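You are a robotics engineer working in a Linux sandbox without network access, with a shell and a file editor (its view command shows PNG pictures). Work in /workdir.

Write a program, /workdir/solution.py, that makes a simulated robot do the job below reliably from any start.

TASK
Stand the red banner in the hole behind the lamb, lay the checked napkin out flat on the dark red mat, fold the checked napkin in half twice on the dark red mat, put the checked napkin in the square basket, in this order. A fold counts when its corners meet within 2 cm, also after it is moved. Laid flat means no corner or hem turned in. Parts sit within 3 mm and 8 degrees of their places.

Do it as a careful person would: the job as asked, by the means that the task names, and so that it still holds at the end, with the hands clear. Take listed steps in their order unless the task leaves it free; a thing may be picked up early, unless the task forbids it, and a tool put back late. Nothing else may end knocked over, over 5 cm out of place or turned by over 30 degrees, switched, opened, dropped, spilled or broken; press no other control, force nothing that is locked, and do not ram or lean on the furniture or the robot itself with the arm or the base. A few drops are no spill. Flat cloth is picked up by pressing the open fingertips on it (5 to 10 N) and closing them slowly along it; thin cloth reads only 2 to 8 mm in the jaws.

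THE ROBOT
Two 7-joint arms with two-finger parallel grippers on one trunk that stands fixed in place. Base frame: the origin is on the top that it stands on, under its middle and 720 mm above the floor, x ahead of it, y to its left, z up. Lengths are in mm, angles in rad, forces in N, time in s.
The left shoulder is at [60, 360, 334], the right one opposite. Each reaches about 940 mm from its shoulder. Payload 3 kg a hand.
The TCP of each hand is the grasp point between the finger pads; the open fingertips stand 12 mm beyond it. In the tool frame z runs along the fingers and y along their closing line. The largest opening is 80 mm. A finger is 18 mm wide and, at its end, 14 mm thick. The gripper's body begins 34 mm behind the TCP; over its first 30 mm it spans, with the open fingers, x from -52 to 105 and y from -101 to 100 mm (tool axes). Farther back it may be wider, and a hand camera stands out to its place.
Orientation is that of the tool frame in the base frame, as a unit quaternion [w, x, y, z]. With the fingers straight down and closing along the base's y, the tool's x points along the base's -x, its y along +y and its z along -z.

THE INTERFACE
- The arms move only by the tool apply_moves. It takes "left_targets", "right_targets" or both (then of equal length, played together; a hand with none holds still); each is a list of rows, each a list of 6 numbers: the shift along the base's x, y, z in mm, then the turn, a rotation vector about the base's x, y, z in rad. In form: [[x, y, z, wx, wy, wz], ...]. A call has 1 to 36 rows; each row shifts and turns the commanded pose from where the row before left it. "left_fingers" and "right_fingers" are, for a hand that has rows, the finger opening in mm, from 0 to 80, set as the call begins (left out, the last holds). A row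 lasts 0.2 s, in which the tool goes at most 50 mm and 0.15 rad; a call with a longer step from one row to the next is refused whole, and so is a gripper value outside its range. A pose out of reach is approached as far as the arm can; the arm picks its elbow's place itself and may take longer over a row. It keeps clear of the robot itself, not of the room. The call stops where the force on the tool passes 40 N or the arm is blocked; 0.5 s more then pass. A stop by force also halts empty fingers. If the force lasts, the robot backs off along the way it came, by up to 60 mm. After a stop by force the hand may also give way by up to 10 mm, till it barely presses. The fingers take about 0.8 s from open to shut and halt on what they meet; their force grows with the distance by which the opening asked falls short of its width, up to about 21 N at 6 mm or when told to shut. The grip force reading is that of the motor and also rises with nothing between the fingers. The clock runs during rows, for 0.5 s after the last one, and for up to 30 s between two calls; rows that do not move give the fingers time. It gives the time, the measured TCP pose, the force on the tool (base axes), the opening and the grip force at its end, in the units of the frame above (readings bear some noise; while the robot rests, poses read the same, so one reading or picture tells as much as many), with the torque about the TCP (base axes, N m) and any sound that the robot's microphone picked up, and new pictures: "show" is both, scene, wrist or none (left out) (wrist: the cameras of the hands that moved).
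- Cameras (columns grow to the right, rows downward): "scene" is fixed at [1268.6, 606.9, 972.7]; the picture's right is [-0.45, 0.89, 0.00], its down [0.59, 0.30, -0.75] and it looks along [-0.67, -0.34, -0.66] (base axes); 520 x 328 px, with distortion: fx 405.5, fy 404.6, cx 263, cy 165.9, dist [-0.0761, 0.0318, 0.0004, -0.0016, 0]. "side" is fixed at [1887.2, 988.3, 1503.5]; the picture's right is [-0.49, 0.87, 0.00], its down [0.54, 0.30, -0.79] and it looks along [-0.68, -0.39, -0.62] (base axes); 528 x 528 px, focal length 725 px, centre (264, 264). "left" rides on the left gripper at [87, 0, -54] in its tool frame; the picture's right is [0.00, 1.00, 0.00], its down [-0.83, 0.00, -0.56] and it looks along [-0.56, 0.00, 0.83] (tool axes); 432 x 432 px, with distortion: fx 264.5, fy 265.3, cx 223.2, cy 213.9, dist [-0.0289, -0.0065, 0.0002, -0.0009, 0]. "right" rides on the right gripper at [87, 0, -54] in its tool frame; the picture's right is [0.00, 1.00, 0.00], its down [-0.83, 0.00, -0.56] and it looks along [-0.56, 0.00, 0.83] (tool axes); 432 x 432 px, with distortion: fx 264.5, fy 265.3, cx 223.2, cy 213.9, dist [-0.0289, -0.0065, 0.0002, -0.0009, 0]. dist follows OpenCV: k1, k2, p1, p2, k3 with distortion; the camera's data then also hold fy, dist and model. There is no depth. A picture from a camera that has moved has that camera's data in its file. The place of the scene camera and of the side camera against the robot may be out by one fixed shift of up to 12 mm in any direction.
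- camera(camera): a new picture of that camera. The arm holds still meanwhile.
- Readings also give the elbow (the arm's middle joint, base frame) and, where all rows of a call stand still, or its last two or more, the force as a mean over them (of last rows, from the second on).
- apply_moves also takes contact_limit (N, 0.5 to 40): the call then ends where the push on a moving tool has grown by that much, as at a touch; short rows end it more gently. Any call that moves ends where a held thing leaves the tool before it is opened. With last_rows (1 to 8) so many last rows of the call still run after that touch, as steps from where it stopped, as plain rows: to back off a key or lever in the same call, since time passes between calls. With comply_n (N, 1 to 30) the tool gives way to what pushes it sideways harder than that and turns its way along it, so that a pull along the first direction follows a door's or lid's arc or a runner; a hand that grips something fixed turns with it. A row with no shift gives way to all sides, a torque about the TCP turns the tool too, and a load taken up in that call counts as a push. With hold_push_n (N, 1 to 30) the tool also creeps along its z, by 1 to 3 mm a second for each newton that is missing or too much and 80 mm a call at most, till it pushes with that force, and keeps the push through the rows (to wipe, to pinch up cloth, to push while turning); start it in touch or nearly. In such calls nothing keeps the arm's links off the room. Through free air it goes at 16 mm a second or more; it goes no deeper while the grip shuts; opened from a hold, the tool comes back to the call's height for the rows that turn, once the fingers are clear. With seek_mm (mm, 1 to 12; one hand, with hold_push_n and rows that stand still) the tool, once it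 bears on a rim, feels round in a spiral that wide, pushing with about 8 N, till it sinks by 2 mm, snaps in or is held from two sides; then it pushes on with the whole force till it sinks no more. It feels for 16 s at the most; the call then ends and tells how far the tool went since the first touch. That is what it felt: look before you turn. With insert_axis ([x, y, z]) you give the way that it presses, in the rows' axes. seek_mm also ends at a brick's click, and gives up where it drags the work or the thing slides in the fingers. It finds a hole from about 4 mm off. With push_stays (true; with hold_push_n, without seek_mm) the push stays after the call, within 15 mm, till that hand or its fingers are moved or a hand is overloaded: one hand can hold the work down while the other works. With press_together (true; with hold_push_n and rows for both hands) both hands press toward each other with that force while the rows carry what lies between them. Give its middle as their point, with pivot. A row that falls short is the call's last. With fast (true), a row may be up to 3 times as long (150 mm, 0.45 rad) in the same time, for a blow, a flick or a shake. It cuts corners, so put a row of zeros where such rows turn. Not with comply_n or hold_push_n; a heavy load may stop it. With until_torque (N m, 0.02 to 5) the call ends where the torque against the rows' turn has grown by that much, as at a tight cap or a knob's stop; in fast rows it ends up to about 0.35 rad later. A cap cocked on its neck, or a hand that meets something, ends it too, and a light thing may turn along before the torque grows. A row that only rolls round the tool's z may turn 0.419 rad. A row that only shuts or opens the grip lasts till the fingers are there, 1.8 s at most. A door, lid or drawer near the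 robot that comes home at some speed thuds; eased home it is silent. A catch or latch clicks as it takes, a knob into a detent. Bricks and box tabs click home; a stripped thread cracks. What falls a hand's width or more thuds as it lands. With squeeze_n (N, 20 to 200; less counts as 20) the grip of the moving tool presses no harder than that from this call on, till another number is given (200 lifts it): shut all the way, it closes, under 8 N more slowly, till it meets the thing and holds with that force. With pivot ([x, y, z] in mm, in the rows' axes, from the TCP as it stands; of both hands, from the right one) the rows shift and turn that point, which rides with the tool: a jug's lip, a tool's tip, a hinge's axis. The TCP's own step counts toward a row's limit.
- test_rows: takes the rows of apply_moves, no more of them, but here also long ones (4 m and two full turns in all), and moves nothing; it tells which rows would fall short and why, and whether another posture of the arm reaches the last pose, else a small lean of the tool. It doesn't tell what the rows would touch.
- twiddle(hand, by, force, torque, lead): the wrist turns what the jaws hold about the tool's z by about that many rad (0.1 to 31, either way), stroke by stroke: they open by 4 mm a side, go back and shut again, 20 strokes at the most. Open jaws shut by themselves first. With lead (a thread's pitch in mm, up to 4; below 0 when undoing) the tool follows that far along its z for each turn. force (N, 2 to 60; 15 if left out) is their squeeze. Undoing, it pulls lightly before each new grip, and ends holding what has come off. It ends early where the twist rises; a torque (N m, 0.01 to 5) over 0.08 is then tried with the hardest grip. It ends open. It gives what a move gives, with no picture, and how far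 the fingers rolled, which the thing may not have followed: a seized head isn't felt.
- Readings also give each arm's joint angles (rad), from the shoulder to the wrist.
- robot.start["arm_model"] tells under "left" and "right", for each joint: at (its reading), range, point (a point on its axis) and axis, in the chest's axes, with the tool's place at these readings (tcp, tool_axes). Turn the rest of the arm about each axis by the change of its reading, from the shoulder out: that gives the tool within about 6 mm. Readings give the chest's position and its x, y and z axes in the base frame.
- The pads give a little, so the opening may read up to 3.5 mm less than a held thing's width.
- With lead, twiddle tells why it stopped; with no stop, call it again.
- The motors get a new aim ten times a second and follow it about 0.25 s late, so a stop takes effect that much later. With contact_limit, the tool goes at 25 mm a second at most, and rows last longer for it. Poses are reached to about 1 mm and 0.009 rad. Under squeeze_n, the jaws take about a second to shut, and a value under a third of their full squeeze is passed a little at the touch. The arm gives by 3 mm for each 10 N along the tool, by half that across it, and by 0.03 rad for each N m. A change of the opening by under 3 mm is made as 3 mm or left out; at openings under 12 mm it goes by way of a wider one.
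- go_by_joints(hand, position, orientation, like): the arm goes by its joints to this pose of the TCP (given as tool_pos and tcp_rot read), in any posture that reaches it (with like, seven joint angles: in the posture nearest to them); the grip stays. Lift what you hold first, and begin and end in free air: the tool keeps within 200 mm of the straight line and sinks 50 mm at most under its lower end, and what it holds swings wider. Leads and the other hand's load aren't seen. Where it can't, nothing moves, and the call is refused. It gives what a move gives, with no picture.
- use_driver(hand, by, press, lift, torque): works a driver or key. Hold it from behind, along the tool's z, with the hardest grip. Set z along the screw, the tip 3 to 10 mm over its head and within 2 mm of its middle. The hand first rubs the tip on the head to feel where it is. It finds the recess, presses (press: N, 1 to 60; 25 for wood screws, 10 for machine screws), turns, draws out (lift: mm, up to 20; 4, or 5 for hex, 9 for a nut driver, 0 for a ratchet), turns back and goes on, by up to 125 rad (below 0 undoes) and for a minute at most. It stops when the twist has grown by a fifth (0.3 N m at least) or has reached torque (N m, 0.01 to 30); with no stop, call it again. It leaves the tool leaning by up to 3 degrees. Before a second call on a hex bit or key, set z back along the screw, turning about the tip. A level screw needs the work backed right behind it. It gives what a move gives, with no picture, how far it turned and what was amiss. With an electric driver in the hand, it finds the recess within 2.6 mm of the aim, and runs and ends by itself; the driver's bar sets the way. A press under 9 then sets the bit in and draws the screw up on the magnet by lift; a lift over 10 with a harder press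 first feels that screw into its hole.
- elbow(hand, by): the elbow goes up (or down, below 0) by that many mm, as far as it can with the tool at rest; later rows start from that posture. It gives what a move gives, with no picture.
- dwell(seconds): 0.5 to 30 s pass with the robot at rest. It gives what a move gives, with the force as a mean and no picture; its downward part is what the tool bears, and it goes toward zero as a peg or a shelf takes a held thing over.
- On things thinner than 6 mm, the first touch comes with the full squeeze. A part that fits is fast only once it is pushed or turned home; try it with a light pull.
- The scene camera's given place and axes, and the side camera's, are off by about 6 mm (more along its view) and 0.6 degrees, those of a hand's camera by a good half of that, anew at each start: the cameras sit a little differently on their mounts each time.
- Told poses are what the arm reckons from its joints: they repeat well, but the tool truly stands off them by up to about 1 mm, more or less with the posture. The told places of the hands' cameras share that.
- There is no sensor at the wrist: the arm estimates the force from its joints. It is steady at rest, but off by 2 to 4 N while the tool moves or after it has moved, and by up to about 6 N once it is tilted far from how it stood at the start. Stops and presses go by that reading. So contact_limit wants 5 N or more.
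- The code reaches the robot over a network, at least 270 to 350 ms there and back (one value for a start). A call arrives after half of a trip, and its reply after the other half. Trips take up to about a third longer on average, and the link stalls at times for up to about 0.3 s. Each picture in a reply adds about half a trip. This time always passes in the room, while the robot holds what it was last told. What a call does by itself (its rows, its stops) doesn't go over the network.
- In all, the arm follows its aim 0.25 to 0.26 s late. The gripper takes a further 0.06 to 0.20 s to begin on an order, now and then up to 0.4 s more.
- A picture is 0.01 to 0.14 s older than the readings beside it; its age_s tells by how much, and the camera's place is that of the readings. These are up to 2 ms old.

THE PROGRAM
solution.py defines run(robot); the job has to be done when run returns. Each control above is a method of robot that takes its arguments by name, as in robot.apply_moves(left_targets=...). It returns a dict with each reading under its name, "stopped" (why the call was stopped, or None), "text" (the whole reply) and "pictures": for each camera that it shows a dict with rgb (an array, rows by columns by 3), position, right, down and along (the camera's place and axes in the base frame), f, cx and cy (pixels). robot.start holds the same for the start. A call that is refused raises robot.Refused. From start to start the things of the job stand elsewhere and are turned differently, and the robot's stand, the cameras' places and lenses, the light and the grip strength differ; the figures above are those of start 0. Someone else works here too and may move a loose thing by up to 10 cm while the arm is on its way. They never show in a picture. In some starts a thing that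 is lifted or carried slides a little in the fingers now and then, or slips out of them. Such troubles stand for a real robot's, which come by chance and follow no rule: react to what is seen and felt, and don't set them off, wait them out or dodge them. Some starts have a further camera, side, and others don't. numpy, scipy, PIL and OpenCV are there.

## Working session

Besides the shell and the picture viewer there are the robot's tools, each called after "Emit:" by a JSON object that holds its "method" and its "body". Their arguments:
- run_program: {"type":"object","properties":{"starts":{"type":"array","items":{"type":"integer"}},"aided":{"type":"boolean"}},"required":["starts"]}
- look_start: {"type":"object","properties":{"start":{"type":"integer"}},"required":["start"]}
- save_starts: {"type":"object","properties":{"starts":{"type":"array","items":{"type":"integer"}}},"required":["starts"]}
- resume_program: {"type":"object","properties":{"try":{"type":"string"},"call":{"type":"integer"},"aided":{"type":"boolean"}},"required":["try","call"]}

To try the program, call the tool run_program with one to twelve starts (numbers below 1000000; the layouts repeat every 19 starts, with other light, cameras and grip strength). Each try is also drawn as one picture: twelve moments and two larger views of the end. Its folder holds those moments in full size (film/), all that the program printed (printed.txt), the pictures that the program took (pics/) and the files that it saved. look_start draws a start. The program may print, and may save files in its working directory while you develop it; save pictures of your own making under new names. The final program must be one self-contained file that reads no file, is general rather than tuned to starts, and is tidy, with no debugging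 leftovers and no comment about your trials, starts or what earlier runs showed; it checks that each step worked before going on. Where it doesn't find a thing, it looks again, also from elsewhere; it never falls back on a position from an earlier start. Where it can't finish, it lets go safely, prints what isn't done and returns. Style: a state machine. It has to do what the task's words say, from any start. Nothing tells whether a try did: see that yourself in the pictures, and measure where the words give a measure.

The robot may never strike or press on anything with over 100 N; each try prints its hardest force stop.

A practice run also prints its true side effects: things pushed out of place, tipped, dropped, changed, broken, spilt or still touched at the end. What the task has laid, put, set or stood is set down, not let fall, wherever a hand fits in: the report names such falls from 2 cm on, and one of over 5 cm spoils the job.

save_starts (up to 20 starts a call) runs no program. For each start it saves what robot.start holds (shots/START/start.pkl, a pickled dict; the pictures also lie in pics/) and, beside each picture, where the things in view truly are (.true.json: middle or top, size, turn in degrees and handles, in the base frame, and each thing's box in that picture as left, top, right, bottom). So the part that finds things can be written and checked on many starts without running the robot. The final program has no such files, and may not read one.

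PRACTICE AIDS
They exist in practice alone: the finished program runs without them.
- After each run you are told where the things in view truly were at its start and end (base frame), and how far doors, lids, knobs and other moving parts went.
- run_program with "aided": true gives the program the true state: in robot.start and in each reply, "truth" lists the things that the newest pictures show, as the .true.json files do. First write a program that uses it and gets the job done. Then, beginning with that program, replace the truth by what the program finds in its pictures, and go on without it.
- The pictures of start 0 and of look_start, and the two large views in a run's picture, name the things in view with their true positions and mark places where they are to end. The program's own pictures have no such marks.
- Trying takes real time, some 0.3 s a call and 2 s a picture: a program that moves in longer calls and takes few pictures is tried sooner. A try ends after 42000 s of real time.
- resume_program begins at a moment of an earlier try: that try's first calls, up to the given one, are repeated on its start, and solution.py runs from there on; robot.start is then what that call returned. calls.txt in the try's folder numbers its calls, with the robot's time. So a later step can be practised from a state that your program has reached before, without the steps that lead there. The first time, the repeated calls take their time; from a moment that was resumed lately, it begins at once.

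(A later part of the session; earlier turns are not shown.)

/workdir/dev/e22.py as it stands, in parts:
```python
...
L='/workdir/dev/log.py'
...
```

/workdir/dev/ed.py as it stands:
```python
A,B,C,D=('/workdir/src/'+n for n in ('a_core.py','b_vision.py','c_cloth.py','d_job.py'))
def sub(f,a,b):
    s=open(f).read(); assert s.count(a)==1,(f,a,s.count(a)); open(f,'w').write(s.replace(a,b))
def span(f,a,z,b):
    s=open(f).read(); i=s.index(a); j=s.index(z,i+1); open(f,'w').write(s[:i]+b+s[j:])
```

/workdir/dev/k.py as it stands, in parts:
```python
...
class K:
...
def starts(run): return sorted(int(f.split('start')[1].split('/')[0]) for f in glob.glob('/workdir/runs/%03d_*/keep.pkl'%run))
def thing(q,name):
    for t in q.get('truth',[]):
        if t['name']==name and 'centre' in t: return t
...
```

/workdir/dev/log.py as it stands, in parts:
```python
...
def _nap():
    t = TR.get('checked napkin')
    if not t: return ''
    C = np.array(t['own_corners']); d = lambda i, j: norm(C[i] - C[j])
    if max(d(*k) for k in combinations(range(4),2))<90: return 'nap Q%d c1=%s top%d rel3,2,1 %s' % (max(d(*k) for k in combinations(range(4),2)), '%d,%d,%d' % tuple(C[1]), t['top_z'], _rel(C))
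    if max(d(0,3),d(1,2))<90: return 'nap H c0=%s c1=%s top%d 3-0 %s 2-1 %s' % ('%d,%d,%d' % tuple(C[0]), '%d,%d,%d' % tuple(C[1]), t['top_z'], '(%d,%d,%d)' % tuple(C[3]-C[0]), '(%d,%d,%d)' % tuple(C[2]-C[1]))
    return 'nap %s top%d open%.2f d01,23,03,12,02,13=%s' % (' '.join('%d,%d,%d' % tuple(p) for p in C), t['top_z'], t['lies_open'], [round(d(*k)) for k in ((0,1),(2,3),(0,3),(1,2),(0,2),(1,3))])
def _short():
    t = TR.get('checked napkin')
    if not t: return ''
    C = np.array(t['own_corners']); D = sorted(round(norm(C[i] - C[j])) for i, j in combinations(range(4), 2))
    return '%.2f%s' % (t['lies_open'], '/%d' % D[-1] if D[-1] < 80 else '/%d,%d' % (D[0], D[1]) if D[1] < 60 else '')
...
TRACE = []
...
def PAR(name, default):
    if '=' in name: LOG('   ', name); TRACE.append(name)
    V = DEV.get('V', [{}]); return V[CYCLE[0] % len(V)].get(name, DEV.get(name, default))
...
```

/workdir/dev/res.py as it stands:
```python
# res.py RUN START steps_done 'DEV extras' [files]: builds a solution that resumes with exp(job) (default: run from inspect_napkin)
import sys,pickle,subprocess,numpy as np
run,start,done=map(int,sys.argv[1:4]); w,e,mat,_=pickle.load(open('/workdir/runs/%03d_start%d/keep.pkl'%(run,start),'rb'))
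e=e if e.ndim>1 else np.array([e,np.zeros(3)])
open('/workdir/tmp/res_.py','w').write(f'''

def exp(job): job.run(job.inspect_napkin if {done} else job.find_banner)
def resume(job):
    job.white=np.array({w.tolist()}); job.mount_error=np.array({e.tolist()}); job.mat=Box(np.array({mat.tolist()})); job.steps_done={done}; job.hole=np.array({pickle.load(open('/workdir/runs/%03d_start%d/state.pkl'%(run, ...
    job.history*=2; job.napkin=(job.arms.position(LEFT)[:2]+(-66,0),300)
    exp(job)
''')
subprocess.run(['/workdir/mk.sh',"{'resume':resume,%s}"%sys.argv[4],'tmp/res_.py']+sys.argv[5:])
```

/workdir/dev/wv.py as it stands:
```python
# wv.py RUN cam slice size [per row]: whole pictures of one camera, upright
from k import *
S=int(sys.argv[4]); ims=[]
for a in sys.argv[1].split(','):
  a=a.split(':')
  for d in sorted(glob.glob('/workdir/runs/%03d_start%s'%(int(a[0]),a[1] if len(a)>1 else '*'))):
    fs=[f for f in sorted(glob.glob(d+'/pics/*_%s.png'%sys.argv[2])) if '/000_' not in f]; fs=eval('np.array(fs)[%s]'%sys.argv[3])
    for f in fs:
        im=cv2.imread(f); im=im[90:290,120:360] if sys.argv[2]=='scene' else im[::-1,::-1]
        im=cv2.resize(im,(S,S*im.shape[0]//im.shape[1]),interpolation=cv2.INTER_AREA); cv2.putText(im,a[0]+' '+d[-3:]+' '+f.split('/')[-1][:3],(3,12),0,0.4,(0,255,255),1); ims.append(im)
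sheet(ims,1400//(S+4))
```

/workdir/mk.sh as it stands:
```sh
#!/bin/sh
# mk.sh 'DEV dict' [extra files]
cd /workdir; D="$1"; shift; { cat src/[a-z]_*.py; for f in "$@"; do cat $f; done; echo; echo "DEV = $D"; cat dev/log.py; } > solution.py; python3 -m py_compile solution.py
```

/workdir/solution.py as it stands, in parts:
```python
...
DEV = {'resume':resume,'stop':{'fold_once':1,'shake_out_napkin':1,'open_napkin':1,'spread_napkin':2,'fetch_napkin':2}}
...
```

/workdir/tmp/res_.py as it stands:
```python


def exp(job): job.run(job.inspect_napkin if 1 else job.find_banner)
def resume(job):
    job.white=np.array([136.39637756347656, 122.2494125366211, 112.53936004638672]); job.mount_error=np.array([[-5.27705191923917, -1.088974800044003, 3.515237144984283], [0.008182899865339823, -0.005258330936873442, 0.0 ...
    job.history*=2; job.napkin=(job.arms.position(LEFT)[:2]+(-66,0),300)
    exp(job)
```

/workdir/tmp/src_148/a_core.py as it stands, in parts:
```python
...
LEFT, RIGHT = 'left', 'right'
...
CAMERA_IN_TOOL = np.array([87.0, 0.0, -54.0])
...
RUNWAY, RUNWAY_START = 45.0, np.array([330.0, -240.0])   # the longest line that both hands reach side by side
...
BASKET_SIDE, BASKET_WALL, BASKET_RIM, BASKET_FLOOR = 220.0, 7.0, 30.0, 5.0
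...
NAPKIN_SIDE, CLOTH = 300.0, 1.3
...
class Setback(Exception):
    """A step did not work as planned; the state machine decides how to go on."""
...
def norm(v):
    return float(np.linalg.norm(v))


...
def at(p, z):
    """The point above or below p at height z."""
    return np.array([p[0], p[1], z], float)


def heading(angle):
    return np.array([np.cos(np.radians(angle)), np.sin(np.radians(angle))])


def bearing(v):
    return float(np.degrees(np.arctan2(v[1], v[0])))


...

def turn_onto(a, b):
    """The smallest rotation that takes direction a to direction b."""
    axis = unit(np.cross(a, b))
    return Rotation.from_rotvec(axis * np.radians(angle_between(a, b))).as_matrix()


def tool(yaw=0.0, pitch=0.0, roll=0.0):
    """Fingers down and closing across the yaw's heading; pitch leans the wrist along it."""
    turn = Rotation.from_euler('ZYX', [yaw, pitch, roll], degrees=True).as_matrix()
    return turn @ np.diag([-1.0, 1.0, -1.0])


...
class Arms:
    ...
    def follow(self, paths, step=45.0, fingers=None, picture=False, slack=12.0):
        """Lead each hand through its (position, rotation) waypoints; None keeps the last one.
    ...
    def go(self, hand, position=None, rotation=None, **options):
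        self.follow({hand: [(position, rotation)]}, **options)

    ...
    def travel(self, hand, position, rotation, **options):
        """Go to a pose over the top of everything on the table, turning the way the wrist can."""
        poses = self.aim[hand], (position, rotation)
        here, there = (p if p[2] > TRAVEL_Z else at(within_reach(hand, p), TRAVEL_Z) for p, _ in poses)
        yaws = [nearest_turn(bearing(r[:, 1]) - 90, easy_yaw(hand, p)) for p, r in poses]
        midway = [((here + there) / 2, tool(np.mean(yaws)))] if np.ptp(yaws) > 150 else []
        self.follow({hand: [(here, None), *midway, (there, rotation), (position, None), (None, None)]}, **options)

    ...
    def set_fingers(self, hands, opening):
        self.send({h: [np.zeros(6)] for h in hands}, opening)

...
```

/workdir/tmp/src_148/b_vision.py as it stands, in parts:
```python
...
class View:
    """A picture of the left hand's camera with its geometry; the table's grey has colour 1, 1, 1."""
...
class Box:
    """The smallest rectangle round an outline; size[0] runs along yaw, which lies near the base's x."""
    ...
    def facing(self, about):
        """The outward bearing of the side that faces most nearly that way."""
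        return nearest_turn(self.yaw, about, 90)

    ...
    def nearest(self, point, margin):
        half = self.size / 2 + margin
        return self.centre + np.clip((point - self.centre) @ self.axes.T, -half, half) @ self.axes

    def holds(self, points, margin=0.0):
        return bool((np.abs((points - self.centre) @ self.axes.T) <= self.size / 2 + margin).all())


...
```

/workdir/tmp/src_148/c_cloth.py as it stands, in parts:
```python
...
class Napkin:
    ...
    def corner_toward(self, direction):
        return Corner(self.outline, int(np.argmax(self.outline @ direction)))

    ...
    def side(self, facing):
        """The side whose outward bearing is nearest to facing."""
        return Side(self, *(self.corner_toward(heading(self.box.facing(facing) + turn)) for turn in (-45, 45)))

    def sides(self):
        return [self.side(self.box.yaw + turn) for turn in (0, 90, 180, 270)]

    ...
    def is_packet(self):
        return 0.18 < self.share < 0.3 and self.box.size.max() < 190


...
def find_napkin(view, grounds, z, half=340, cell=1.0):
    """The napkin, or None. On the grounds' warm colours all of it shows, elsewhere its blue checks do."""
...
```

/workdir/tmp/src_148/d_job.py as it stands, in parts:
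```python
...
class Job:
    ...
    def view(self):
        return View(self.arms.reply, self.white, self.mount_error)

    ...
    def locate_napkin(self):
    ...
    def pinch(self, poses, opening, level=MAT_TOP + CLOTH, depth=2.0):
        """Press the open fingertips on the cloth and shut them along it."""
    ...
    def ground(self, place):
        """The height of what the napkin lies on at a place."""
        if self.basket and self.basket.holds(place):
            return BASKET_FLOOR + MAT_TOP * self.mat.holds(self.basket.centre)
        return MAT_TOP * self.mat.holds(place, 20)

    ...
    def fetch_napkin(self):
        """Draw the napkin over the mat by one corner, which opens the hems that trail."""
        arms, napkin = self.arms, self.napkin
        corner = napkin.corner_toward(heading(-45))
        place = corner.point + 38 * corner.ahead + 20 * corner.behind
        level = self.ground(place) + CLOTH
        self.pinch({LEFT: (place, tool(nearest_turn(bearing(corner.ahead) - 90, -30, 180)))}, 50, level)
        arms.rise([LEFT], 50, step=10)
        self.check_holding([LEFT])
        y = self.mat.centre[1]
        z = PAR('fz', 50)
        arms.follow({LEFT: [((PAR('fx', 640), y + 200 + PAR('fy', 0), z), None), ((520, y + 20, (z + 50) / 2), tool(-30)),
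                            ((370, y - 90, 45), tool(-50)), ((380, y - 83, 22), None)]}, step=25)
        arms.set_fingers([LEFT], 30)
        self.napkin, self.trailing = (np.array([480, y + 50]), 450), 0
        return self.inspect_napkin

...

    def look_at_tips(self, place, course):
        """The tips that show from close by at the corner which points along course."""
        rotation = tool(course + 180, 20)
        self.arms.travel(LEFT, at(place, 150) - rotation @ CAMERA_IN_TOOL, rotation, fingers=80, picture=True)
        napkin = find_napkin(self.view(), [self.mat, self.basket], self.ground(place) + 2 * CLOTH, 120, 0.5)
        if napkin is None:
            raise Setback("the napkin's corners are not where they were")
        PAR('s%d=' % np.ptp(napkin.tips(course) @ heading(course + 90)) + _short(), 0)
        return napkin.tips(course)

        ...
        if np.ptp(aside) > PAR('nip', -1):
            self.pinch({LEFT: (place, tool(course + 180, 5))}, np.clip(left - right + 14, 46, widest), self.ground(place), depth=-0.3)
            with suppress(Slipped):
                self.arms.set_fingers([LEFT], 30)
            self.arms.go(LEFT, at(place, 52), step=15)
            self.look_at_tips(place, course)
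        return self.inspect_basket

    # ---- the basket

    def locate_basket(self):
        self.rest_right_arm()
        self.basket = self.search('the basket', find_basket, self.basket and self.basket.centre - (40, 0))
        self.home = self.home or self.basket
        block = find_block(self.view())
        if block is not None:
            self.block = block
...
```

```bash
cd /workdir/dev; cat > t10.py <<'EOF'
import glob,re,sys,numpy as np
from collections import Counter
C=Counter()
for d in sorted(glob.glob('/workdir/runs/*_start*')):
    n=int(d.split('/')[-1][:3])
    try: L=open(d+'/log.txt').read()
    except: continue
    if '== survey' not in L: continue
    C['runs']+=1
    for name in ('plaster lamb','banner block','dark red mat','square basket'):
        T=L.split('== bring')[0] if name=='square basket' else L
        P=np.array([eval(m) for m in re.findall(name+r' (\[.*?\])',T)])
        if len(P)>1 and np.ptp(P,axis=0).max()>6: print(d.split('/')[-1],name,P[0],P[-1])
    if n>=101:
        for l in open(d+'/printed.txt'):
            if re.match(r'\w+: ',l) and 'Not done' not in l: print('   ',d.split('/')[-1],l[:110].strip())
print(C)
EOF
python3 t10.py; sed -n '/== spread/,/== fold_once/p' ../runs/148_start256/log.txt | grep -v '^  #' | cut -c1-180;  grep 'dark red' ../runs/148_start256/log.txt
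```

```text
083_start144 banner block [357. 249.  12.] [353. 239.  12.]
083_start144 square basket [361. 413.  15.] [312. 377.  15.]
087_start158 square basket [361. 613.  15.] [328. 584.  15.]
095_start188 square basket [361. 413.  15.] [355. 368.  15.]
    101_start191 check_basket: the napkin does not lie folded in the basket
    101_start191 shake_out_napkin: no corner of the napkin can be reached
    101_start191 shake_out_napkin: no corner of the napkin can be reached
    101_start191 shake_out_napkin: no corner of the napkin can be reached
    101_start191 shake_out_napkin: no corner of the napkin can be reached
    101_start191 shake_out_napkin: no corner of the napkin can be reached
    101_start192 check_basket: the napkin does not lie folded in the basket
    101_start192 shake_out_napkin: no corner of the napkin can be reached
    101_start192 shake_out_napkin: no corner of the napkin can be reached
    101_start192 shake_out_napkin: no corner of the napkin can be reached
    101_start192 shake_out_napkin: no corner of the napkin can be reached
    101_start192 shake_out_napkin: no corner of the napkin can be reached
    101_start193 check_basket: the napkin does not lie folded in the basket
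    101_start193 shake_out_napkin: stopped in row 4 (left hand): the held thing left the tool
    101_start194 check_basket: the napkin does not lie folded in the basket
    101_start194 shake_out_napkin: the left hand holds no cloth
    101_start195 check_basket: the napkin does not lie folded in the basket
    101_start195 shake_out_napkin: no corner of the napkin can be reached
    101_start195 shake_out_napkin: no corner of the napkin can be reached
    101_start195 shake_out_napkin: no corner of the napkin can be reached
    101_start195 shake_out_napkin: no corner of the napkin can be reached
    101_start195 shake_out_napkin: no corner of the napkin can be reached
    106_start197 check_basket: the napkin does not lie folded in the basket
106_start199 square basket [361. 613.  15.] [364. 605.  15.]
    106_start200 check_basket: the napkin does not lie folded in the basket
    106_start203 fold_once: the left hand fell short of its aim
106_start205 square basket [361. 413.  15.] [364. 406.  15.]
    106_start206 fold_again: the left hand fell short of its aim
    106_start206 check_basket: the napkin does not lie folded in the basket
    106_start207 check_basket: the napkin does not lie folded in the basket
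    112_start208 draw_into_basket: the right hand holds no cloth
    112_start209 fold_once: the right hand holds no cloth
    112_start209 draw_into_basket: the right hand fell short of its aim
    112_start209 inspect_basket: the basket is not to be seen
    112_start209 inspect_basket: the basket is not to be seen
    112_start209 inspect_basket: the basket is not to be seen
    112_start211 draw_into_basket: stopped in row 3 (right hand): the held thing left the tool
    112_start212 draw_into_basket: stopped in row 3 (right hand): the held thing left the tool
    112_start212 return_basket: stopped in row 36 (left hand): the held thing left the tool
    112_start212 return_basket: stopped in row 11 (left hand): the held thing left the tool
    112_start212 return_basket: stopped in row 6 (left hand): the held thing left the tool
    112_start213 draw_into_basket: the right hand holds no cloth
    112_start213 draw_into_basket: the right hand holds no cloth
    112_start214 bring_basket: stopped in row 14 (left hand): the held thing left the tool
    112_start215 draw_into_basket: the right hand holds no cloth
    112_start215 draw_into_basket: the right hand holds no cloth
    112_start215 draw_into_basket: the right hand holds no cloth
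    112_start215 draw_into_basket: the right hand holds no cloth
    112_start215 draw_into_basket: the right hand holds no cloth
123_start216 dark red mat [ 402. -154.    2.] [ 394. -179.    2.]
    123_start216 bring_basket: the left hand fell short of its aim
    123_start216 inspect_basket: the left hand fell short of its aim
    123_start216 inspect_basket: the basket is not to be seen
    123_start216 inspect_basket: the basket is not to be seen
    123_start218 inspect_basket: the napkin has come unfolded
    123_start218 inspect_basket: the napkin has come unfolded
    123_start218 inspect_basket: the napkin has come unfolded
    123_start218 inspect_basket: the napkin has come unfolded
123_start219 dark red mat [ 405. -152.    2.] [ 396. -186.    2.]
    123_start219 bring_basket: the left hand fell short of its aim
    123_start219 inspect_basket: the basket is not to be seen
    123_start219 inspect_basket: the basket is not to be seen
    123_start219 inspect_basket: the basket is not to be seen
    123_start220 fold_again: the left hand holds no cloth
    123_start221 draw_into_basket: stopped in row 24 (right hand): the force on the tool passed its limit at 40 N (the readings
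    123_start221 inspect_basket: the napkin has come unfolded
    123_start221 inspect_basket: the napkin has come unfolded
    123_start221 inspect_basket: the napkin has come unfolded
    130_start224 fold_again: the left hand holds no cloth
    130_start224 fold_again: the left hand holds no cloth
    130_start224 fold_again: the left hand holds no cloth
    130_start226 bring_basket: stopped in row 12 (left hand): the held thing left the tool
    130_start226 return_basket: stopped in row 14 (left hand): the held thing left the tool
    130_start228 draw_into_basket: the left hand holds no cloth
    130_start228 draw_into_basket: the left hand holds no cloth
    130_start228 draw_into_basket: the left hand holds no cloth
    130_start228 draw_into_basket: the left hand holds no cloth
    130_start228 draw_into_basket: the left hand holds no cloth
    134_start230 nip_corners: the left hand fell short of its aim
    134_start230 draw_into_basket: the left hand holds no cloth
    134_start230 draw_into_basket: the left hand holds no cloth
    134_start230 draw_into_basket: the left hand holds no cloth
    134_start230 draw_into_basket: the left hand holds no cloth
    134_start230 draw_into_basket: the left hand holds no cloth
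    134_start231 nip_corners: the left hand fell short of its aim
    134_start231 nip_corners: the napkin's corners are not where they were
    134_start232 nip_corners: the left hand fell short of its aim
    134_start232 bring_basket: the left hand fell short of its aim
    134_start233 nip_corners: the left hand fell short of its aim
    134_start233 nip_corners: the napkin's corners are not where they were
    134_start234 nip_corners: the napkin's corners are not where they were
    134_start234 draw_into_basket: the left hand holds no cloth
    134_start234 bring_basket: stopped in row 12 (left hand): the held thing left the tool
    134_start235 nip_corners: the left hand fell short of its aim
    134_start235 nip_corners: the napkin's corners are not where they were
    136_start238 return_basket: stopped in row 20 (left hand): the held thing left the tool
    136_start240 draw_into_basket: the left hand fell short of its aim
    136_start240 inspect_basket: the left hand fell short of its aim
    136_start240 inspect_basket: the left hand fell short of its aim
    136_start240 inspect_basket: the left hand fell short of its aim
    137_start249 bring_basket: stopped in row 11 (left hand): the held thing left the tool
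    137_start249 bring_basket: stopped in row 19 (left hand): the held thing left the tool
    137_start249 bring_basket: stopped in row 10 (left hand): the held thing left the tool
    148_start257 stroke_corner: the right hand fell short of its aim
Counter({'runs': 171})
== spread_napkin after call 34
== inspect_napkin after call 49
      nap 637,120,5 341,101,5 356,-199,6 650,-177,5 top12 open1.00 d01,23,03,12,02,13=[297, 295, 297, 300, 425, 416]
   seen share 0.948 box [298. 312.] sides [(300, 7, 92), (297, 11, 74), (302, 8, 84), (283, 7, 84)] corners [[639.0, -178.0], [636.0, 121.0], [340.0, 102.0], [357.0, -199.0]]
== smooth_napkin after call 51
== inspect_napkin after call 57
      nap 648,123,5 353,89,5 378,-209,7 674,-175,1 top9 open1.00 d01,23,03,12,02,13=[297, 298, 299, 299, 428, 416]
   seen share 0.931 box [298. 314.] sides [(300, 11, 95), (294, 14, 74), (300, 8, 84), (286, 9, 82)] corners [[662.0, -176.0], [644.0, 124.0], [352.0, 89.0], [379.0, -210.0]]
== spread_napkin after call 59
== inspect_napkin after call 74
      nap 634,103,5 334,104,5 325,-193,5 618,-197,5 top23 open0.97 d01,23,03,12,02,13=[300, 293, 300, 297, 428, 414]
   seen share 0.929 box [308. 298.] sides [(300, 7, 90), (299, 12, 74), (298, 9, 84), (290, 12, 96)] corners [[618.0, -196.0], [633.0, 103.0], [333.0, 105.0], [328.0, -192.0]]
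== smooth_napkin after call 76
== inspect_napkin after call 82
      nap 632,99,5 334,100,5 325,-201,5 619,-203,5 top19 open1.00 d01,23,03,12,02,13=[298, 294, 302, 301, 429, 416]
   seen share 0.946 box [307. 301.] sides [(302, 8, 87), (297, 12, 75), (301, 7, 85), (295, 9, 90)] corners [[620.0, -203.0], [630.0, 99.0], [333.0, 101.0], [325.0, -201.0]]
== stroke_corner after call 84
== inspect_napkin after call 86
      nap 635,95,5 336,96,5 328,-203,5 623,-206,5 top19 open0.99 d01,23,03,12,02,13=[299, 295, 301, 299, 428, 417]
   seen share 0.946 box [307. 301.] sides [(302, 8, 92), (299, 12, 75), (300, 8, 83), (293, 9, 94)] corners [[622.0, -206.0], [634.0, 96.0], [335.0, 98.0], [329.0, -202.0]]
== fold_once after call 89
      dark red mat [394.0, 48.0, 2.0] -92.0 0 [0.0, 4.0]
```

```bash
cd /workdir/dev; cat > t11.py <<'EOF'
from k import *
import re
for run in (134,136,137,148):
  for s in starts(run):
    k=K(run,s); L=open('/workdir/runs/%03d_start%d/log.txt'%(run,s)).read(); out=[]
    for m in re.finditer(r'== (nip_corners|bring_basket|return_basket) after call (\d+)',L):
        c=int(m[2]); q=[q for n,st,q in k.keep if n<=c][-1]; v=View(q,k.white,k.err); t=thing(q,'checked napkin'); b=thing(q,'square basket')
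        B=b and Box(np.array(b['centre'][:2])+BASKET_SIDE/np.sqrt(2)*heading(b['yaw']+np.arange(45,360,90)).T)
        N=find_napkin(v,[k.mat,B],5.3); C=np.array(t['own_corners'])[:,:2]
        if not N or not N.is_packet(): continue
        S=N.side(RUNWAY+180); H=N.side(RUNWAY+90)
        o='%s L%.0f %s H%.0f Q%.0f'%(m[1][:3],S.length,','.join('%.0f'%x for x in (S.second.point-C[[0,3,2,1]])@S.along),H.length,max(norm(p-r) for p in C for r in C))
        if not out or o[:3]!=out[-1][:3]: out.append(o)
    print(s,' | '.join(out))
EOF
python3 t11.py
```

```text
230 nip L155 -1,11,13,2 H149 Q20 | bri L156 -0,11,13,2 H149 Q20
231 nip L145 2,-1,9,-14 H145 Q37 | bri L145 2,-2,9,-14 H145 Q37 | nip L181 -1,33,47,16 H132 Q51 | ret L181 -1,33,47,16 H132 Q51
232 nip L163 -1,14,21,7 H148 Q24 | bri L162 -1,14,21,7 H148 Q24 | nip L174 -0,33,35,16 H147 Q39 | ret L162 -2,22,26,5 H150 Q30
233 nip L159 -0,11,22,2 H152 Q29 | bri L158 -0,11,22,2 H152 Q29 | nip L168 1,29,34,7 H148 Q36 | ret L168 1,30,34,7 H147 Q36
234 nip L168 -1,3,30,15 H120 Q39 | bri L166 -2,2,30,14 H126 Q39 | nip L139 -46,-31,1,-15 H135 Q68 | ret L188 -5,23,43,45 H146 Q55
235 nip L164 -1,-1,28,9 H148 Q39 | bri L164 -1,-1,28,9 H148 Q39 | nip L168 2,6,32,10 H144 Q40 | ret L168 3,6,32,11 H142 Q40
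236 nip L155 152,147,135,148 H153 Q20 | bri L156 157,149,133,146 H149 Q24 | nip L157 166,150,133,146 H151 Q34 | ret L157 160,155,129,140 H149 Q31
237 nip L155 154,144,139,151 H153 Q19 | bri L159 158,154,147,153 H146 Q23 | nip L159 163,150,139,143 H154 Q25 | ret L160 166,154,136,141 H145 Q30
238 nip L156 155,145,139,146 H153 Q19 | bri L156 160,148,139,143 H148 Q22 | nip L145 146,135,132,137 H150 Q14 | ret L152 149,142,139,141 H145 Q11
239 nip L149 148,140,132,146 H155 Q17 | bri L150 155,145,135,141 H145 Q21 | nip L144 182,145,142,149 H129 Q48 | ret L155 177,150,148,154 H136 Q33
240 nip L151 147,145,131,141 H154 Q16 | bri L152 147,144,129,138 H149 Q19
241 nip L152 152,142,129,145 H154 Q23 | bri L153 158,146,125,140 H152 Q33 | nip L157 167,148,130,147 H149 Q37 | ret L161 164,154,126,142 H148 Q38
242 nip L153 146,136,150,152 H152 Q17 | bri L152 145,136,150,152 H151 Q17 | nip L154 145,136,151,150 H153 Q15
243 nip L151 144,140,151,150 H154 Q17 | bri L151 143,140,151,150 H155 Q17 | nip L153 148,141,153,151 H154 Q13
244 nip L140 127,114,141,139 H156 Q27 | bri L140 126,114,140,139 H155 Q27 | nip L152 145,127,150,139 H153 Q23
245 nip L150 107,115,148,150 H143 Q44 | bri L150 107,115,148,150 H143 Q44 | nip L150 111,118,148,147 H150 Q48
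246 nip L142 81,119,142,81 H150 Q65 | bri L142 80,118,142,80 H150 Q65
247 nip L152 138,115,141,150 H152 Q35 | bri L153 138,115,141,150 H152 Q35 | nip L156 156,127,150,152 H154 Q28
248 nip L156 154,138,136,153 H142 Q27 | bri L153 152,137,136,151 H144 Q18 | nip L150 150,131,132,154 H148 Q29
249 nip L150 114,118,148,150 H145 Q38 | bri L150 113,118,148,150 H146 Q38 | nip L151 120,124,148,150 H147 Q40
250 nip L151 137,130,150,149 H156 Q20 | bri L151 137,130,150,149 H156 Q20 | nip L148 136,129,147,144 H156 Q18
251 nip L169 169,163,148,150 H140 Q23 | bri L160 162,158,149,152 H145 Q13 | nip L159 158,151,140,142 H149 Q19 | ret L153 154,148,143,144 H150 Q11
252 nip L167 166,154,146,148 H139 Q22 | bri L151 152,146,145,146 H143 Q10 | nip L166 165,151,145,144 H147 Q21 | ret L158 156,147,146,143 H146 Q13
253 nip L177 178,164,151,156 H135 Q31 | bri L158 162,158,152,154 H147 Q11 | nip L167 166,157,139,141 H150 Q26 | ret L162 166,158,140,143 H145 Q27
254 nip L169 170,158,147,150 H137 Q25 | bri L153 153,148,145,147 H150 Q9 | nip L164 164,153,142,144 H146 Q22 | ret L160 162,154,150,152 H148 Q13
255 nip L165 164,157,148,147 H146 Q18 | bri L152 153,150,143,146 H146 Q13 | nip L172 173,162,149,147 H141 Q27 | ret L157 161,154,151,150 H142 Q12
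256 nip L172 173,164,151,153 H142 Q23 | bri L156 161,155,149,151 H148 Q14 | nip L160 159,151,141,142 H148 Q19 | ret L156 160,154,148,148 H155 Q13
257 
258 nip L164 165,156,148,150 H142 Q20 | bri L141 157,148,143,146 H145 Q17 | nip L184 184,159,146,142 H130 Q44 | ret L181 181,155,144,144 H120 Q39
```

```bash
cd /workdir; cat > dev/x53.py <<'EOF'

def exp(job):
    job.block = np.array([357., 249]); job.home = Box(np.array([361, 413.]) + 110 * np.array([[1, 1], [-1, 1], [-1, -1], [1, -1.]]))
    job.basket = Box(np.array([610, 30.]) + 110 * np.array([[1, 1], [-1, 1], [-1, -1], [1, -1.]]))
    if DEV.get('drawn'): job.history.append('draw_into_basket')
    job.run(job.inspect_basket)
EOF
python3 dev/res.py 148 258 4 "'stop':{'nip_corners':1},'pics':['draw_into_basket']" dev/x53.py
```

```text
(no output)
```

Emit:
{"method": "resume_program", "body": {"try": "148_start258", "call": 106, "aided": true}}

```text
start 258: the program ran to its end; ended at 413 s after 22 calls; force stops 0; side effects: napkin basket was pushed out of place; picture: runs/151_start258/film.png
truly, at the start (base frame, mm): plaster lamb middle [214.0, 226.0, 40.0], turned 154.0 degrees; easter banner middle [355.0, 222.0, 73.0], turned -94.0 degrees; checked napkin middle [599.0, 322.0, 11.0], its own corners [[504.0, 440.0, 1.0], [507.0, 224.0, 1.0], [690.0, 192.0, 1.0], [683.0, 427.0, 1.0]], 48% lying open; dark red mat top [414.0, -150.0, 4.0], turned -90.0 degrees; square basket top [361.0, 413.0, 5.0], turned -90.0 degrees; square basket middle [361.0, 413.0, 15.0], turned -90.0 degrees; white egg middle [546.0, 742.0, 71.0], turned 0.0 degrees; dye bowl middle [290.0, 750.0, 80.0], turned 0.0 degrees; white egg middle [494.0, 794.0, 71.0], turned 0.0 degrees; dark red mat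 middle [414.0, -150.0, 2.0], turned -90.0 degrees; banner block middle [357.0, 249.0, 12.0], turned -94.0 degrees; boiled egg tray middle [520.0, 820.0, 50.0], turned 90.0 degrees; white egg middle [546.0, 846.0, 71.0], turned 0.0 degrees
truly, at the end (base frame, mm): plaster lamb middle [214.0, 226.0, 40.0], turned 154.0 degrees; easter banner middle [275.0, 189.0, 71.0], turned -41.0 degrees; checked napkin middle [626.0, 37.0, 16.0], its own corners [[525.0, 55.0, 10.0], [532.0, 29.0, 14.0], [528.0, 29.0, 10.0], [526.0, 38.0, 10.0]], 25% lying open; dark red mat top [414.0, -150.0, 4.0], turned -90.0 degrees; square basket top [620.0, 29.0, 9.0], turned -139.0 degrees; square basket middle [620.0, 29.0, 19.0], turned -139.0 degrees; small t-shirt middle [369.0, -584.0, 52.0], its own corners (two of the hem, then the upper outer ends) [[479.0, -559.0, 55.0], [476.0, -634.0, 49.0], [397.0, -651.0, 51.0], [400.0, -521.0, 52.0]], the middle of its top edge [480.0, -582.0, 51.0], 29% lying open; folded t-shirt middle [376.0, -582.0, 31.0], turned -89.0 degrees; folded t-shirt middle [387.0, -589.0, 10.0], turned -91.0 degrees; dark red mat middle [414.0, -150.0, 2.0], turned -90.0 degrees; banner block middle [357.0, 249.0, 12.0], turned -95.0 degrees
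[0.27/17] g3.3= g2.1= draw Ur [0.25/27(-11,-13,0)(-16,-21,0)(-13,-23,4)] t=413 real 132
```

```bash
cd /workdir/dev; ls ../runs/151*/pics | grep png | tr '\n' ' '; python3 wv.py 151 left 3:11 340; cp ../tmp/m.png ../tmp/m1.png; python3 wv.py 151 right 2:10 340; python3 -c "
import cv2,numpy as np
a=cv2.imread('/workdir/tmp/m1.png');b=cv2.imread('/workdir/tmp/m.png');cv2.imwrite('/workdir/tmp/m.png',np.vstack([a[:220],a[344:564],b[:220],b[344:564]]))"
```

```text
140_left.png 142_left.png 143_left.png 144_left.png 144_scene.png 145_right.png 145_scene.png 146_left.png 146_right.png 146_scene.png 147_left.png 147_scene.png 148_left.png 148_scene.png 149_left.png 149_scene.png 150_left.png 150_scene.png 151_left.png 151_scene.png 152_right.png 152_scene.png 153_right.png 153_scene.png 154_right.png 154_scene.png 155_right.png 155_scene.png 156_right.png 156_scene.png 157_left.png 157_right.png 157_scene.png 158_left.png 158_right.png 158_scene.png 159_left.png 159_right.png 159_scene.png 162_left.png 163_left.png 
```

View /workdir/tmp/m.png

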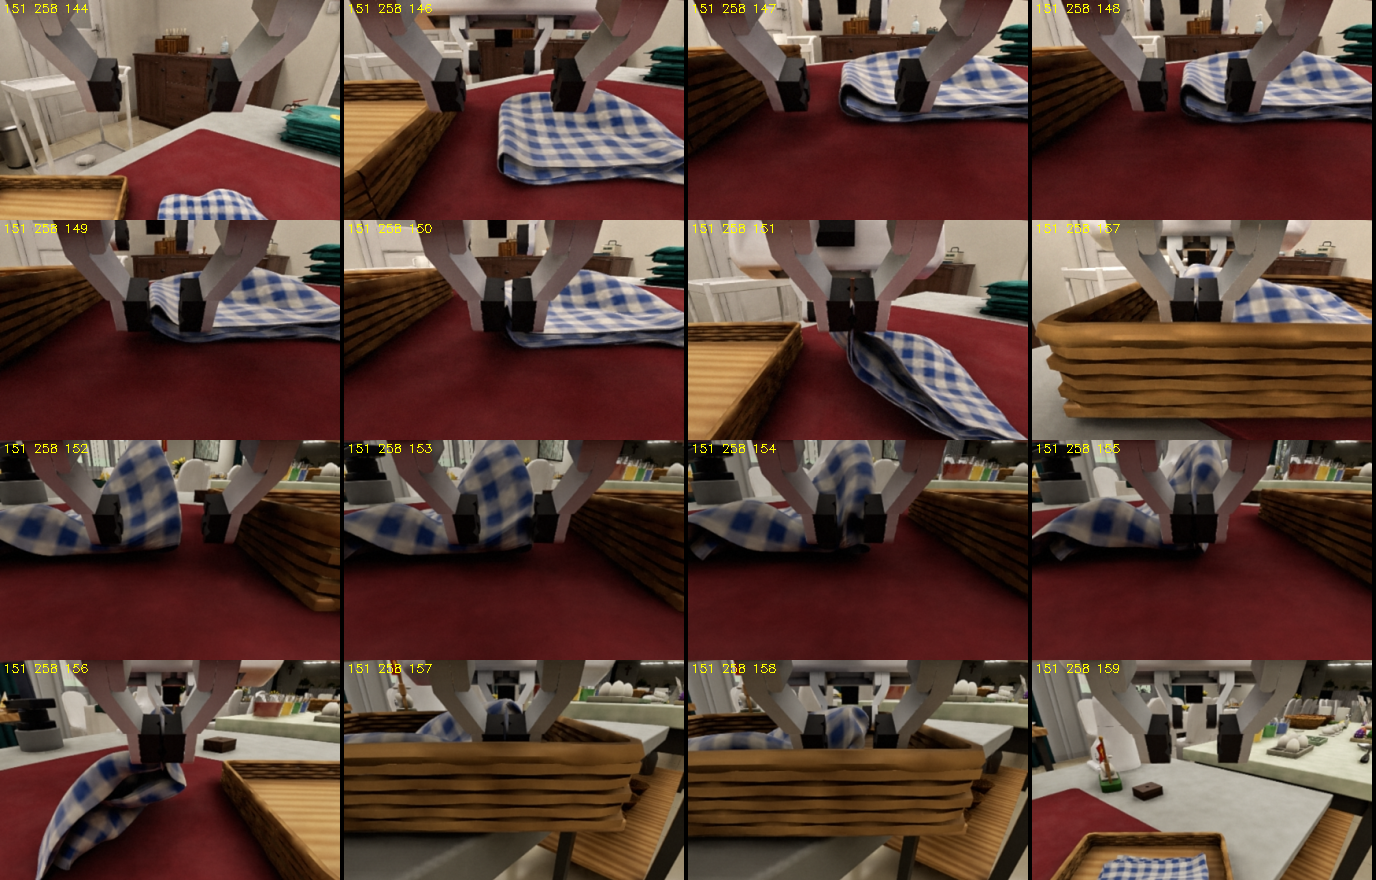

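```bash
cd /workdir/dev; cat > e36.py <<'EOF'
from ed import *
span(D,"    def look_at_tips(","    # ---- the basket",'''    def look_at_tips(self, course):
        """The tips of the four corners: those that show from close by, and the top one, which may lie within the others."""
        place, rotation = self.napkin.corner_toward(heading(course)).point, tool(course + 180, 20)
        self.arms.travel(LEFT, at(place, 150) - rotation @ CAMERA_IN_TOOL, rotation, fingers=80, picture=True)
        close = find_napkin(self.view(), [self.mat, self.basket], self.ground(place) + 2 * CLOTH, 120, 0.5)
        if close is None:
            raise Setback("the napkin's corners are not where they were")
        hems = self.napkin.side(course + 45)
        return np.r_[close.tips(course), [hems.second.point - PAR('top', 144) * hems.along]]

    def nip_corners(self):
        """Push the tips of the four corners onto one another from both sides."""
        course = self.napkin.box.facing(RUNWAY) + 135
        axes = np.array([heading(course), heading(course + 90)])
        tips = self.look_at_tips(course)
        PAR('e%d/%d=' % (width(tips), width(tips[:-1])) + _short(), 0)
        ahead, aside = (tips @ axes.T).T
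        line = min(ahead.max() - 8, ahead.min() - 2)
        left, right = max(aside + ahead - line), min(aside - ahead + line)
        half = np.clip(left - right + 14, 46, 78) / 2
        pads = [(line, (left + right) / 2 + side) @ axes for side in (half, -half)]
        if self.basket and self.basket.holds(tips):
            pads = [self.basket.nearest(pad, -26) for pad in pads]
        place, across = np.mean(pads, 0), pads[0] - pads[1]
        self.pinch({LEFT: (place, tool(bearing(across) + 90, 5))}, norm(across), self.ground(place), depth=-0.3)
        with suppress(Slipped):
            self.arms.set_fingers([LEFT], 30)
        self.arms.go(LEFT, at(place, 52), step=15)
        return self.inspect_basket

''')
sub(A,'''def turn_onto(''','''def width(points):
    return max(norm(a - b) for a in points for b in points)


def turn_onto(''')
sub(D,'''        z = PAR('fz', 50)
        arms.follow({LEFT: [((PAR('fx', 640), y + 200 + PAR('fy', 0), z), None), ((520, y + 20, (z + 50) / 2), tool(-30)),''','''        arms.follow({LEFT: [((670, y + 260, 100), None), ((520, y + 20, 75), tool(-30)),''')
EOF
PYTHONPATH=. python3 e36.py; cat > x54.py <<'EOF'

def exp(job):
    job.basket = Box(np.array([610, 30.]) + 110 * np.array([[1, 1], [-1, 1], [-1, -1], [1, -1.]]))
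    if DEV.get('mat'): job.basket = None
    else: job.locate_basket()
    for k in range(DEV.get('n', 3) + 1):
        job.napkin = job.locate_napkin(); print(*TRACE, 'L%d' % job.napkin.side(225).length, _nap()[4:].replace('rel3,2,1', '')); TRACE.clear()
        if k < DEV.get('n', 3): job.nip_corners()
EOF
cd ..; grep '== nip' runs/148_start25[238]/log.txt; python3 dev/res.py 148 258 4 "" dev/x54.py
```

```text
runs/148_start252/log.txt:== nip_corners after call 86
runs/148_start252/log.txt:== nip_corners after call 126
runs/148_start253/log.txt:== nip_corners after call 89
runs/148_start253/log.txt:== nip_corners after call 127
runs/148_start258/log.txt:== nip_corners after call 88
runs/148_start258/log.txt:== nip_corners after call 126
```

Emit:
{"method": "resume_program", "body": {"try": "148_start258", "call": 126, "aided": true}}

```text
start 258: the program ran to its end; ended at 457 s after 23 calls; force stops 0; side effects: napkin basket was pushed out of place; picture: runs/152_start258/film.png
truly, at the start (base frame, mm): plaster lamb middle [214.0, 226.0, 40.0], turned 154.0 degrees; easter banner middle [355.0, 222.0, 73.0], turned -94.0 degrees; checked napkin middle [599.0, 322.0, 11.0], its own corners [[504.0, 440.0, 1.0], [507.0, 224.0, 1.0], [690.0, 192.0, 1.0], [683.0, 427.0, 1.0]], 48% lying open; dark red mat top [414.0, -150.0, 4.0], turned -90.0 degrees; square basket top [361.0, 413.0, 5.0], turned -90.0 degrees; square basket middle [361.0, 413.0, 15.0], turned -90.0 degrees; white egg middle [546.0, 742.0, 71.0], turned 0.0 degrees; dye bowl middle [290.0, 750.0, 80.0], turned 0.0 degrees; white egg middle [494.0, 794.0, 71.0], turned 0.0 degrees; dark red mat middle [414.0, -150.0, 2.0], turned -90.0 degrees; banner block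 middle [357.0, 249.0, 12.0], turned -94.0 degrees; boiled egg tray middle [520.0, 820.0, 50.0], turned 90.0 degrees; white egg middle [546.0, 846.0, 71.0], turned 0.0 degrees
truly, at the end (base frame, mm): plaster lamb middle [214.0, 226.0, 40.0], turned 154.0 degrees; easter banner middle [275.0, 189.0, 71.0], turned -41.0 degrees; checked napkin middle [613.0, 43.0, 16.0], its own corners [[512.0, 51.0, 24.0], [522.0, 39.0, 18.0], [521.0, 42.0, 18.0], [518.0, 39.0, 13.0]], 25% lying open; dark red mat top [414.0, -150.0, 4.0], turned -90.0 degrees; square basket top [620.0, 29.0, 9.0], turned -139.0 degrees; square basket middle [620.0, 29.0, 19.0], turned -139.0 degrees; small t-shirt middle [369.0, -584.0, 52.0], its own corners (two of the hem, then the upper outer ends) [[479.0, -559.0, 55.0], [476.0, -634.0, 49.0], [397.0, -651.0, 51.0], [400.0, -521.0, 52.0]], the middle of its top edge [480.0, -582.0, 51.0], 29% lying open; folded t-shirt middle [376.0, -582.0, 31.0], turned -89.0 degrees; folded t-shirt middle [387.0, -589.0, 10.0], turned -91.0 degrees; dark red mat middle [414.0, -150.0, 2.0], turned -90.0 degrees; banner block middle [357.0, 249.0, 12.0], turned -95.0 degrees
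L182 Q44 c1=532,23,14 top39  (-14,-24,0)(-21,-36,0)(-18,-40,4)
e38/26=0.26/44 nip_ L169 Q24 c1=531,39,20 top29  (-8,-18,-10)(-4,-20,-7)(-4,-24,-2)
e24/18=0.26/24 nip_ L158 Q18 c1=523,45,18 top34  (-4,-13,-12)(-1,-14,-8)(-1,-16,-6)
e14/9=0.25/18 nip_ L157 Q17 c1=522,39,18 top38  (-4,-13,-11)(0,-13,-6)(-1,-16,-6)
t=456 real 100
```

```bash
cd /workdir; python3 dev/res.py 148 253 4 "" dev/x54.py
```

```text
(no output)
```

Emit:
{"method": "resume_program", "body": {"try": "148_start253", "call": 127, "aided": true}}

```text
start 253: the program ran to its end; ended at 464 s after 24 calls; force stops 1, the hardest at 40 N; side effects: napkin basket was pushed out of place; picture: runs/153_start253/film.png
truly, at the start (base frame, mm): plaster lamb middle [268.0, 437.0, 40.0], turned 177.0 degrees; easter banner middle [476.0, 413.0, 73.0], turned -57.0 degrees; checked napkin middle [599.0, 522.0, 11.0], its own corners [[504.0, 640.0, 1.0], [507.0, 424.0, 1.0], [690.0, 392.0, 1.0], [683.0, 627.0, 1.0]], 48% lying open; dark red mat top [394.0, 46.0, 4.0], turned -91.0 degrees; square basket top [361.0, 613.0, 5.0], turned -90.0 degrees; dark red mat middle [394.0, 46.0, 2.0], turned -91.0 degrees; dye bowl middle [290.0, 950.0, 80.0], turned 0.0 degrees; square basket middle [361.0, 613.0, 15.0], turned -90.0 degrees; banner block middle [462.0, 436.0, 12.0], turned -57.0 degrees
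truly, at the end (base frame, mm): plaster lamb middle [268.0, 437.0, 40.0], turned 177.0 degrees; easter banner middle [340.0, 441.0, 71.0], turned 14.0 degrees; checked napkin middle [621.0, 79.0, 14.0], its own corners [[519.0, 70.0, 29.0], [528.0, 60.0, 13.0], [533.0, 59.0, 12.0], [523.0, 65.0, 18.0]], 27% lying open; dark red mat top [394.0, 46.0, 4.0], turned -91.0 degrees; square basket top [616.0, 74.0, 9.0], turned -136.0 degrees; square basket middle [616.0, 74.0, 19.0], turned -136.0 degrees; small t-shirt middle [369.0, -384.0, 52.0], its own corners (two of the hem, then the upper outer ends) [[479.0, -359.0, 55.0], [476.0, -434.0, 49.0], [397.0, -451.0, 51.0], [400.0, -321.0, 52.0]], the middle of its top edge [480.0, -382.0, 51.0], 29% lying open; folded t-shirt middle [376.0, -382.0, 31.0], turned -89.0 degrees; folded t-shirt middle [387.0, -389.0, 10.0], turned -91.0 degrees; dark red mat middle [394.0, 46.0, 2.0], turned -91.0 degrees
L166 Q26 c1=537,53,13 top38  (1,-9,-2)(4,-26,-3)(1,-25,-2)
e26/26=0.27/27 nip_ L159 Q24 c1=538,55,13 top27  (4,-8,-7)(6,-23,-8)(4,-21,-7)
e19/19=0.28/25 nip_ L161 Q24 c1=531,64,14 top29  (1,-8,-9)(4,-19,-15)(1,-15,-13)
e15/0=0.27/25 nip_ L160 Q24 c1=528,60,13 top30  (-1,-6,-11)(2,-18,-17)(-1,-13,-16)
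t=464 real 112
```

```bash
cd /workdir/dev; python3 nv.py 228 : 152 153
```

```text
(no output)
```

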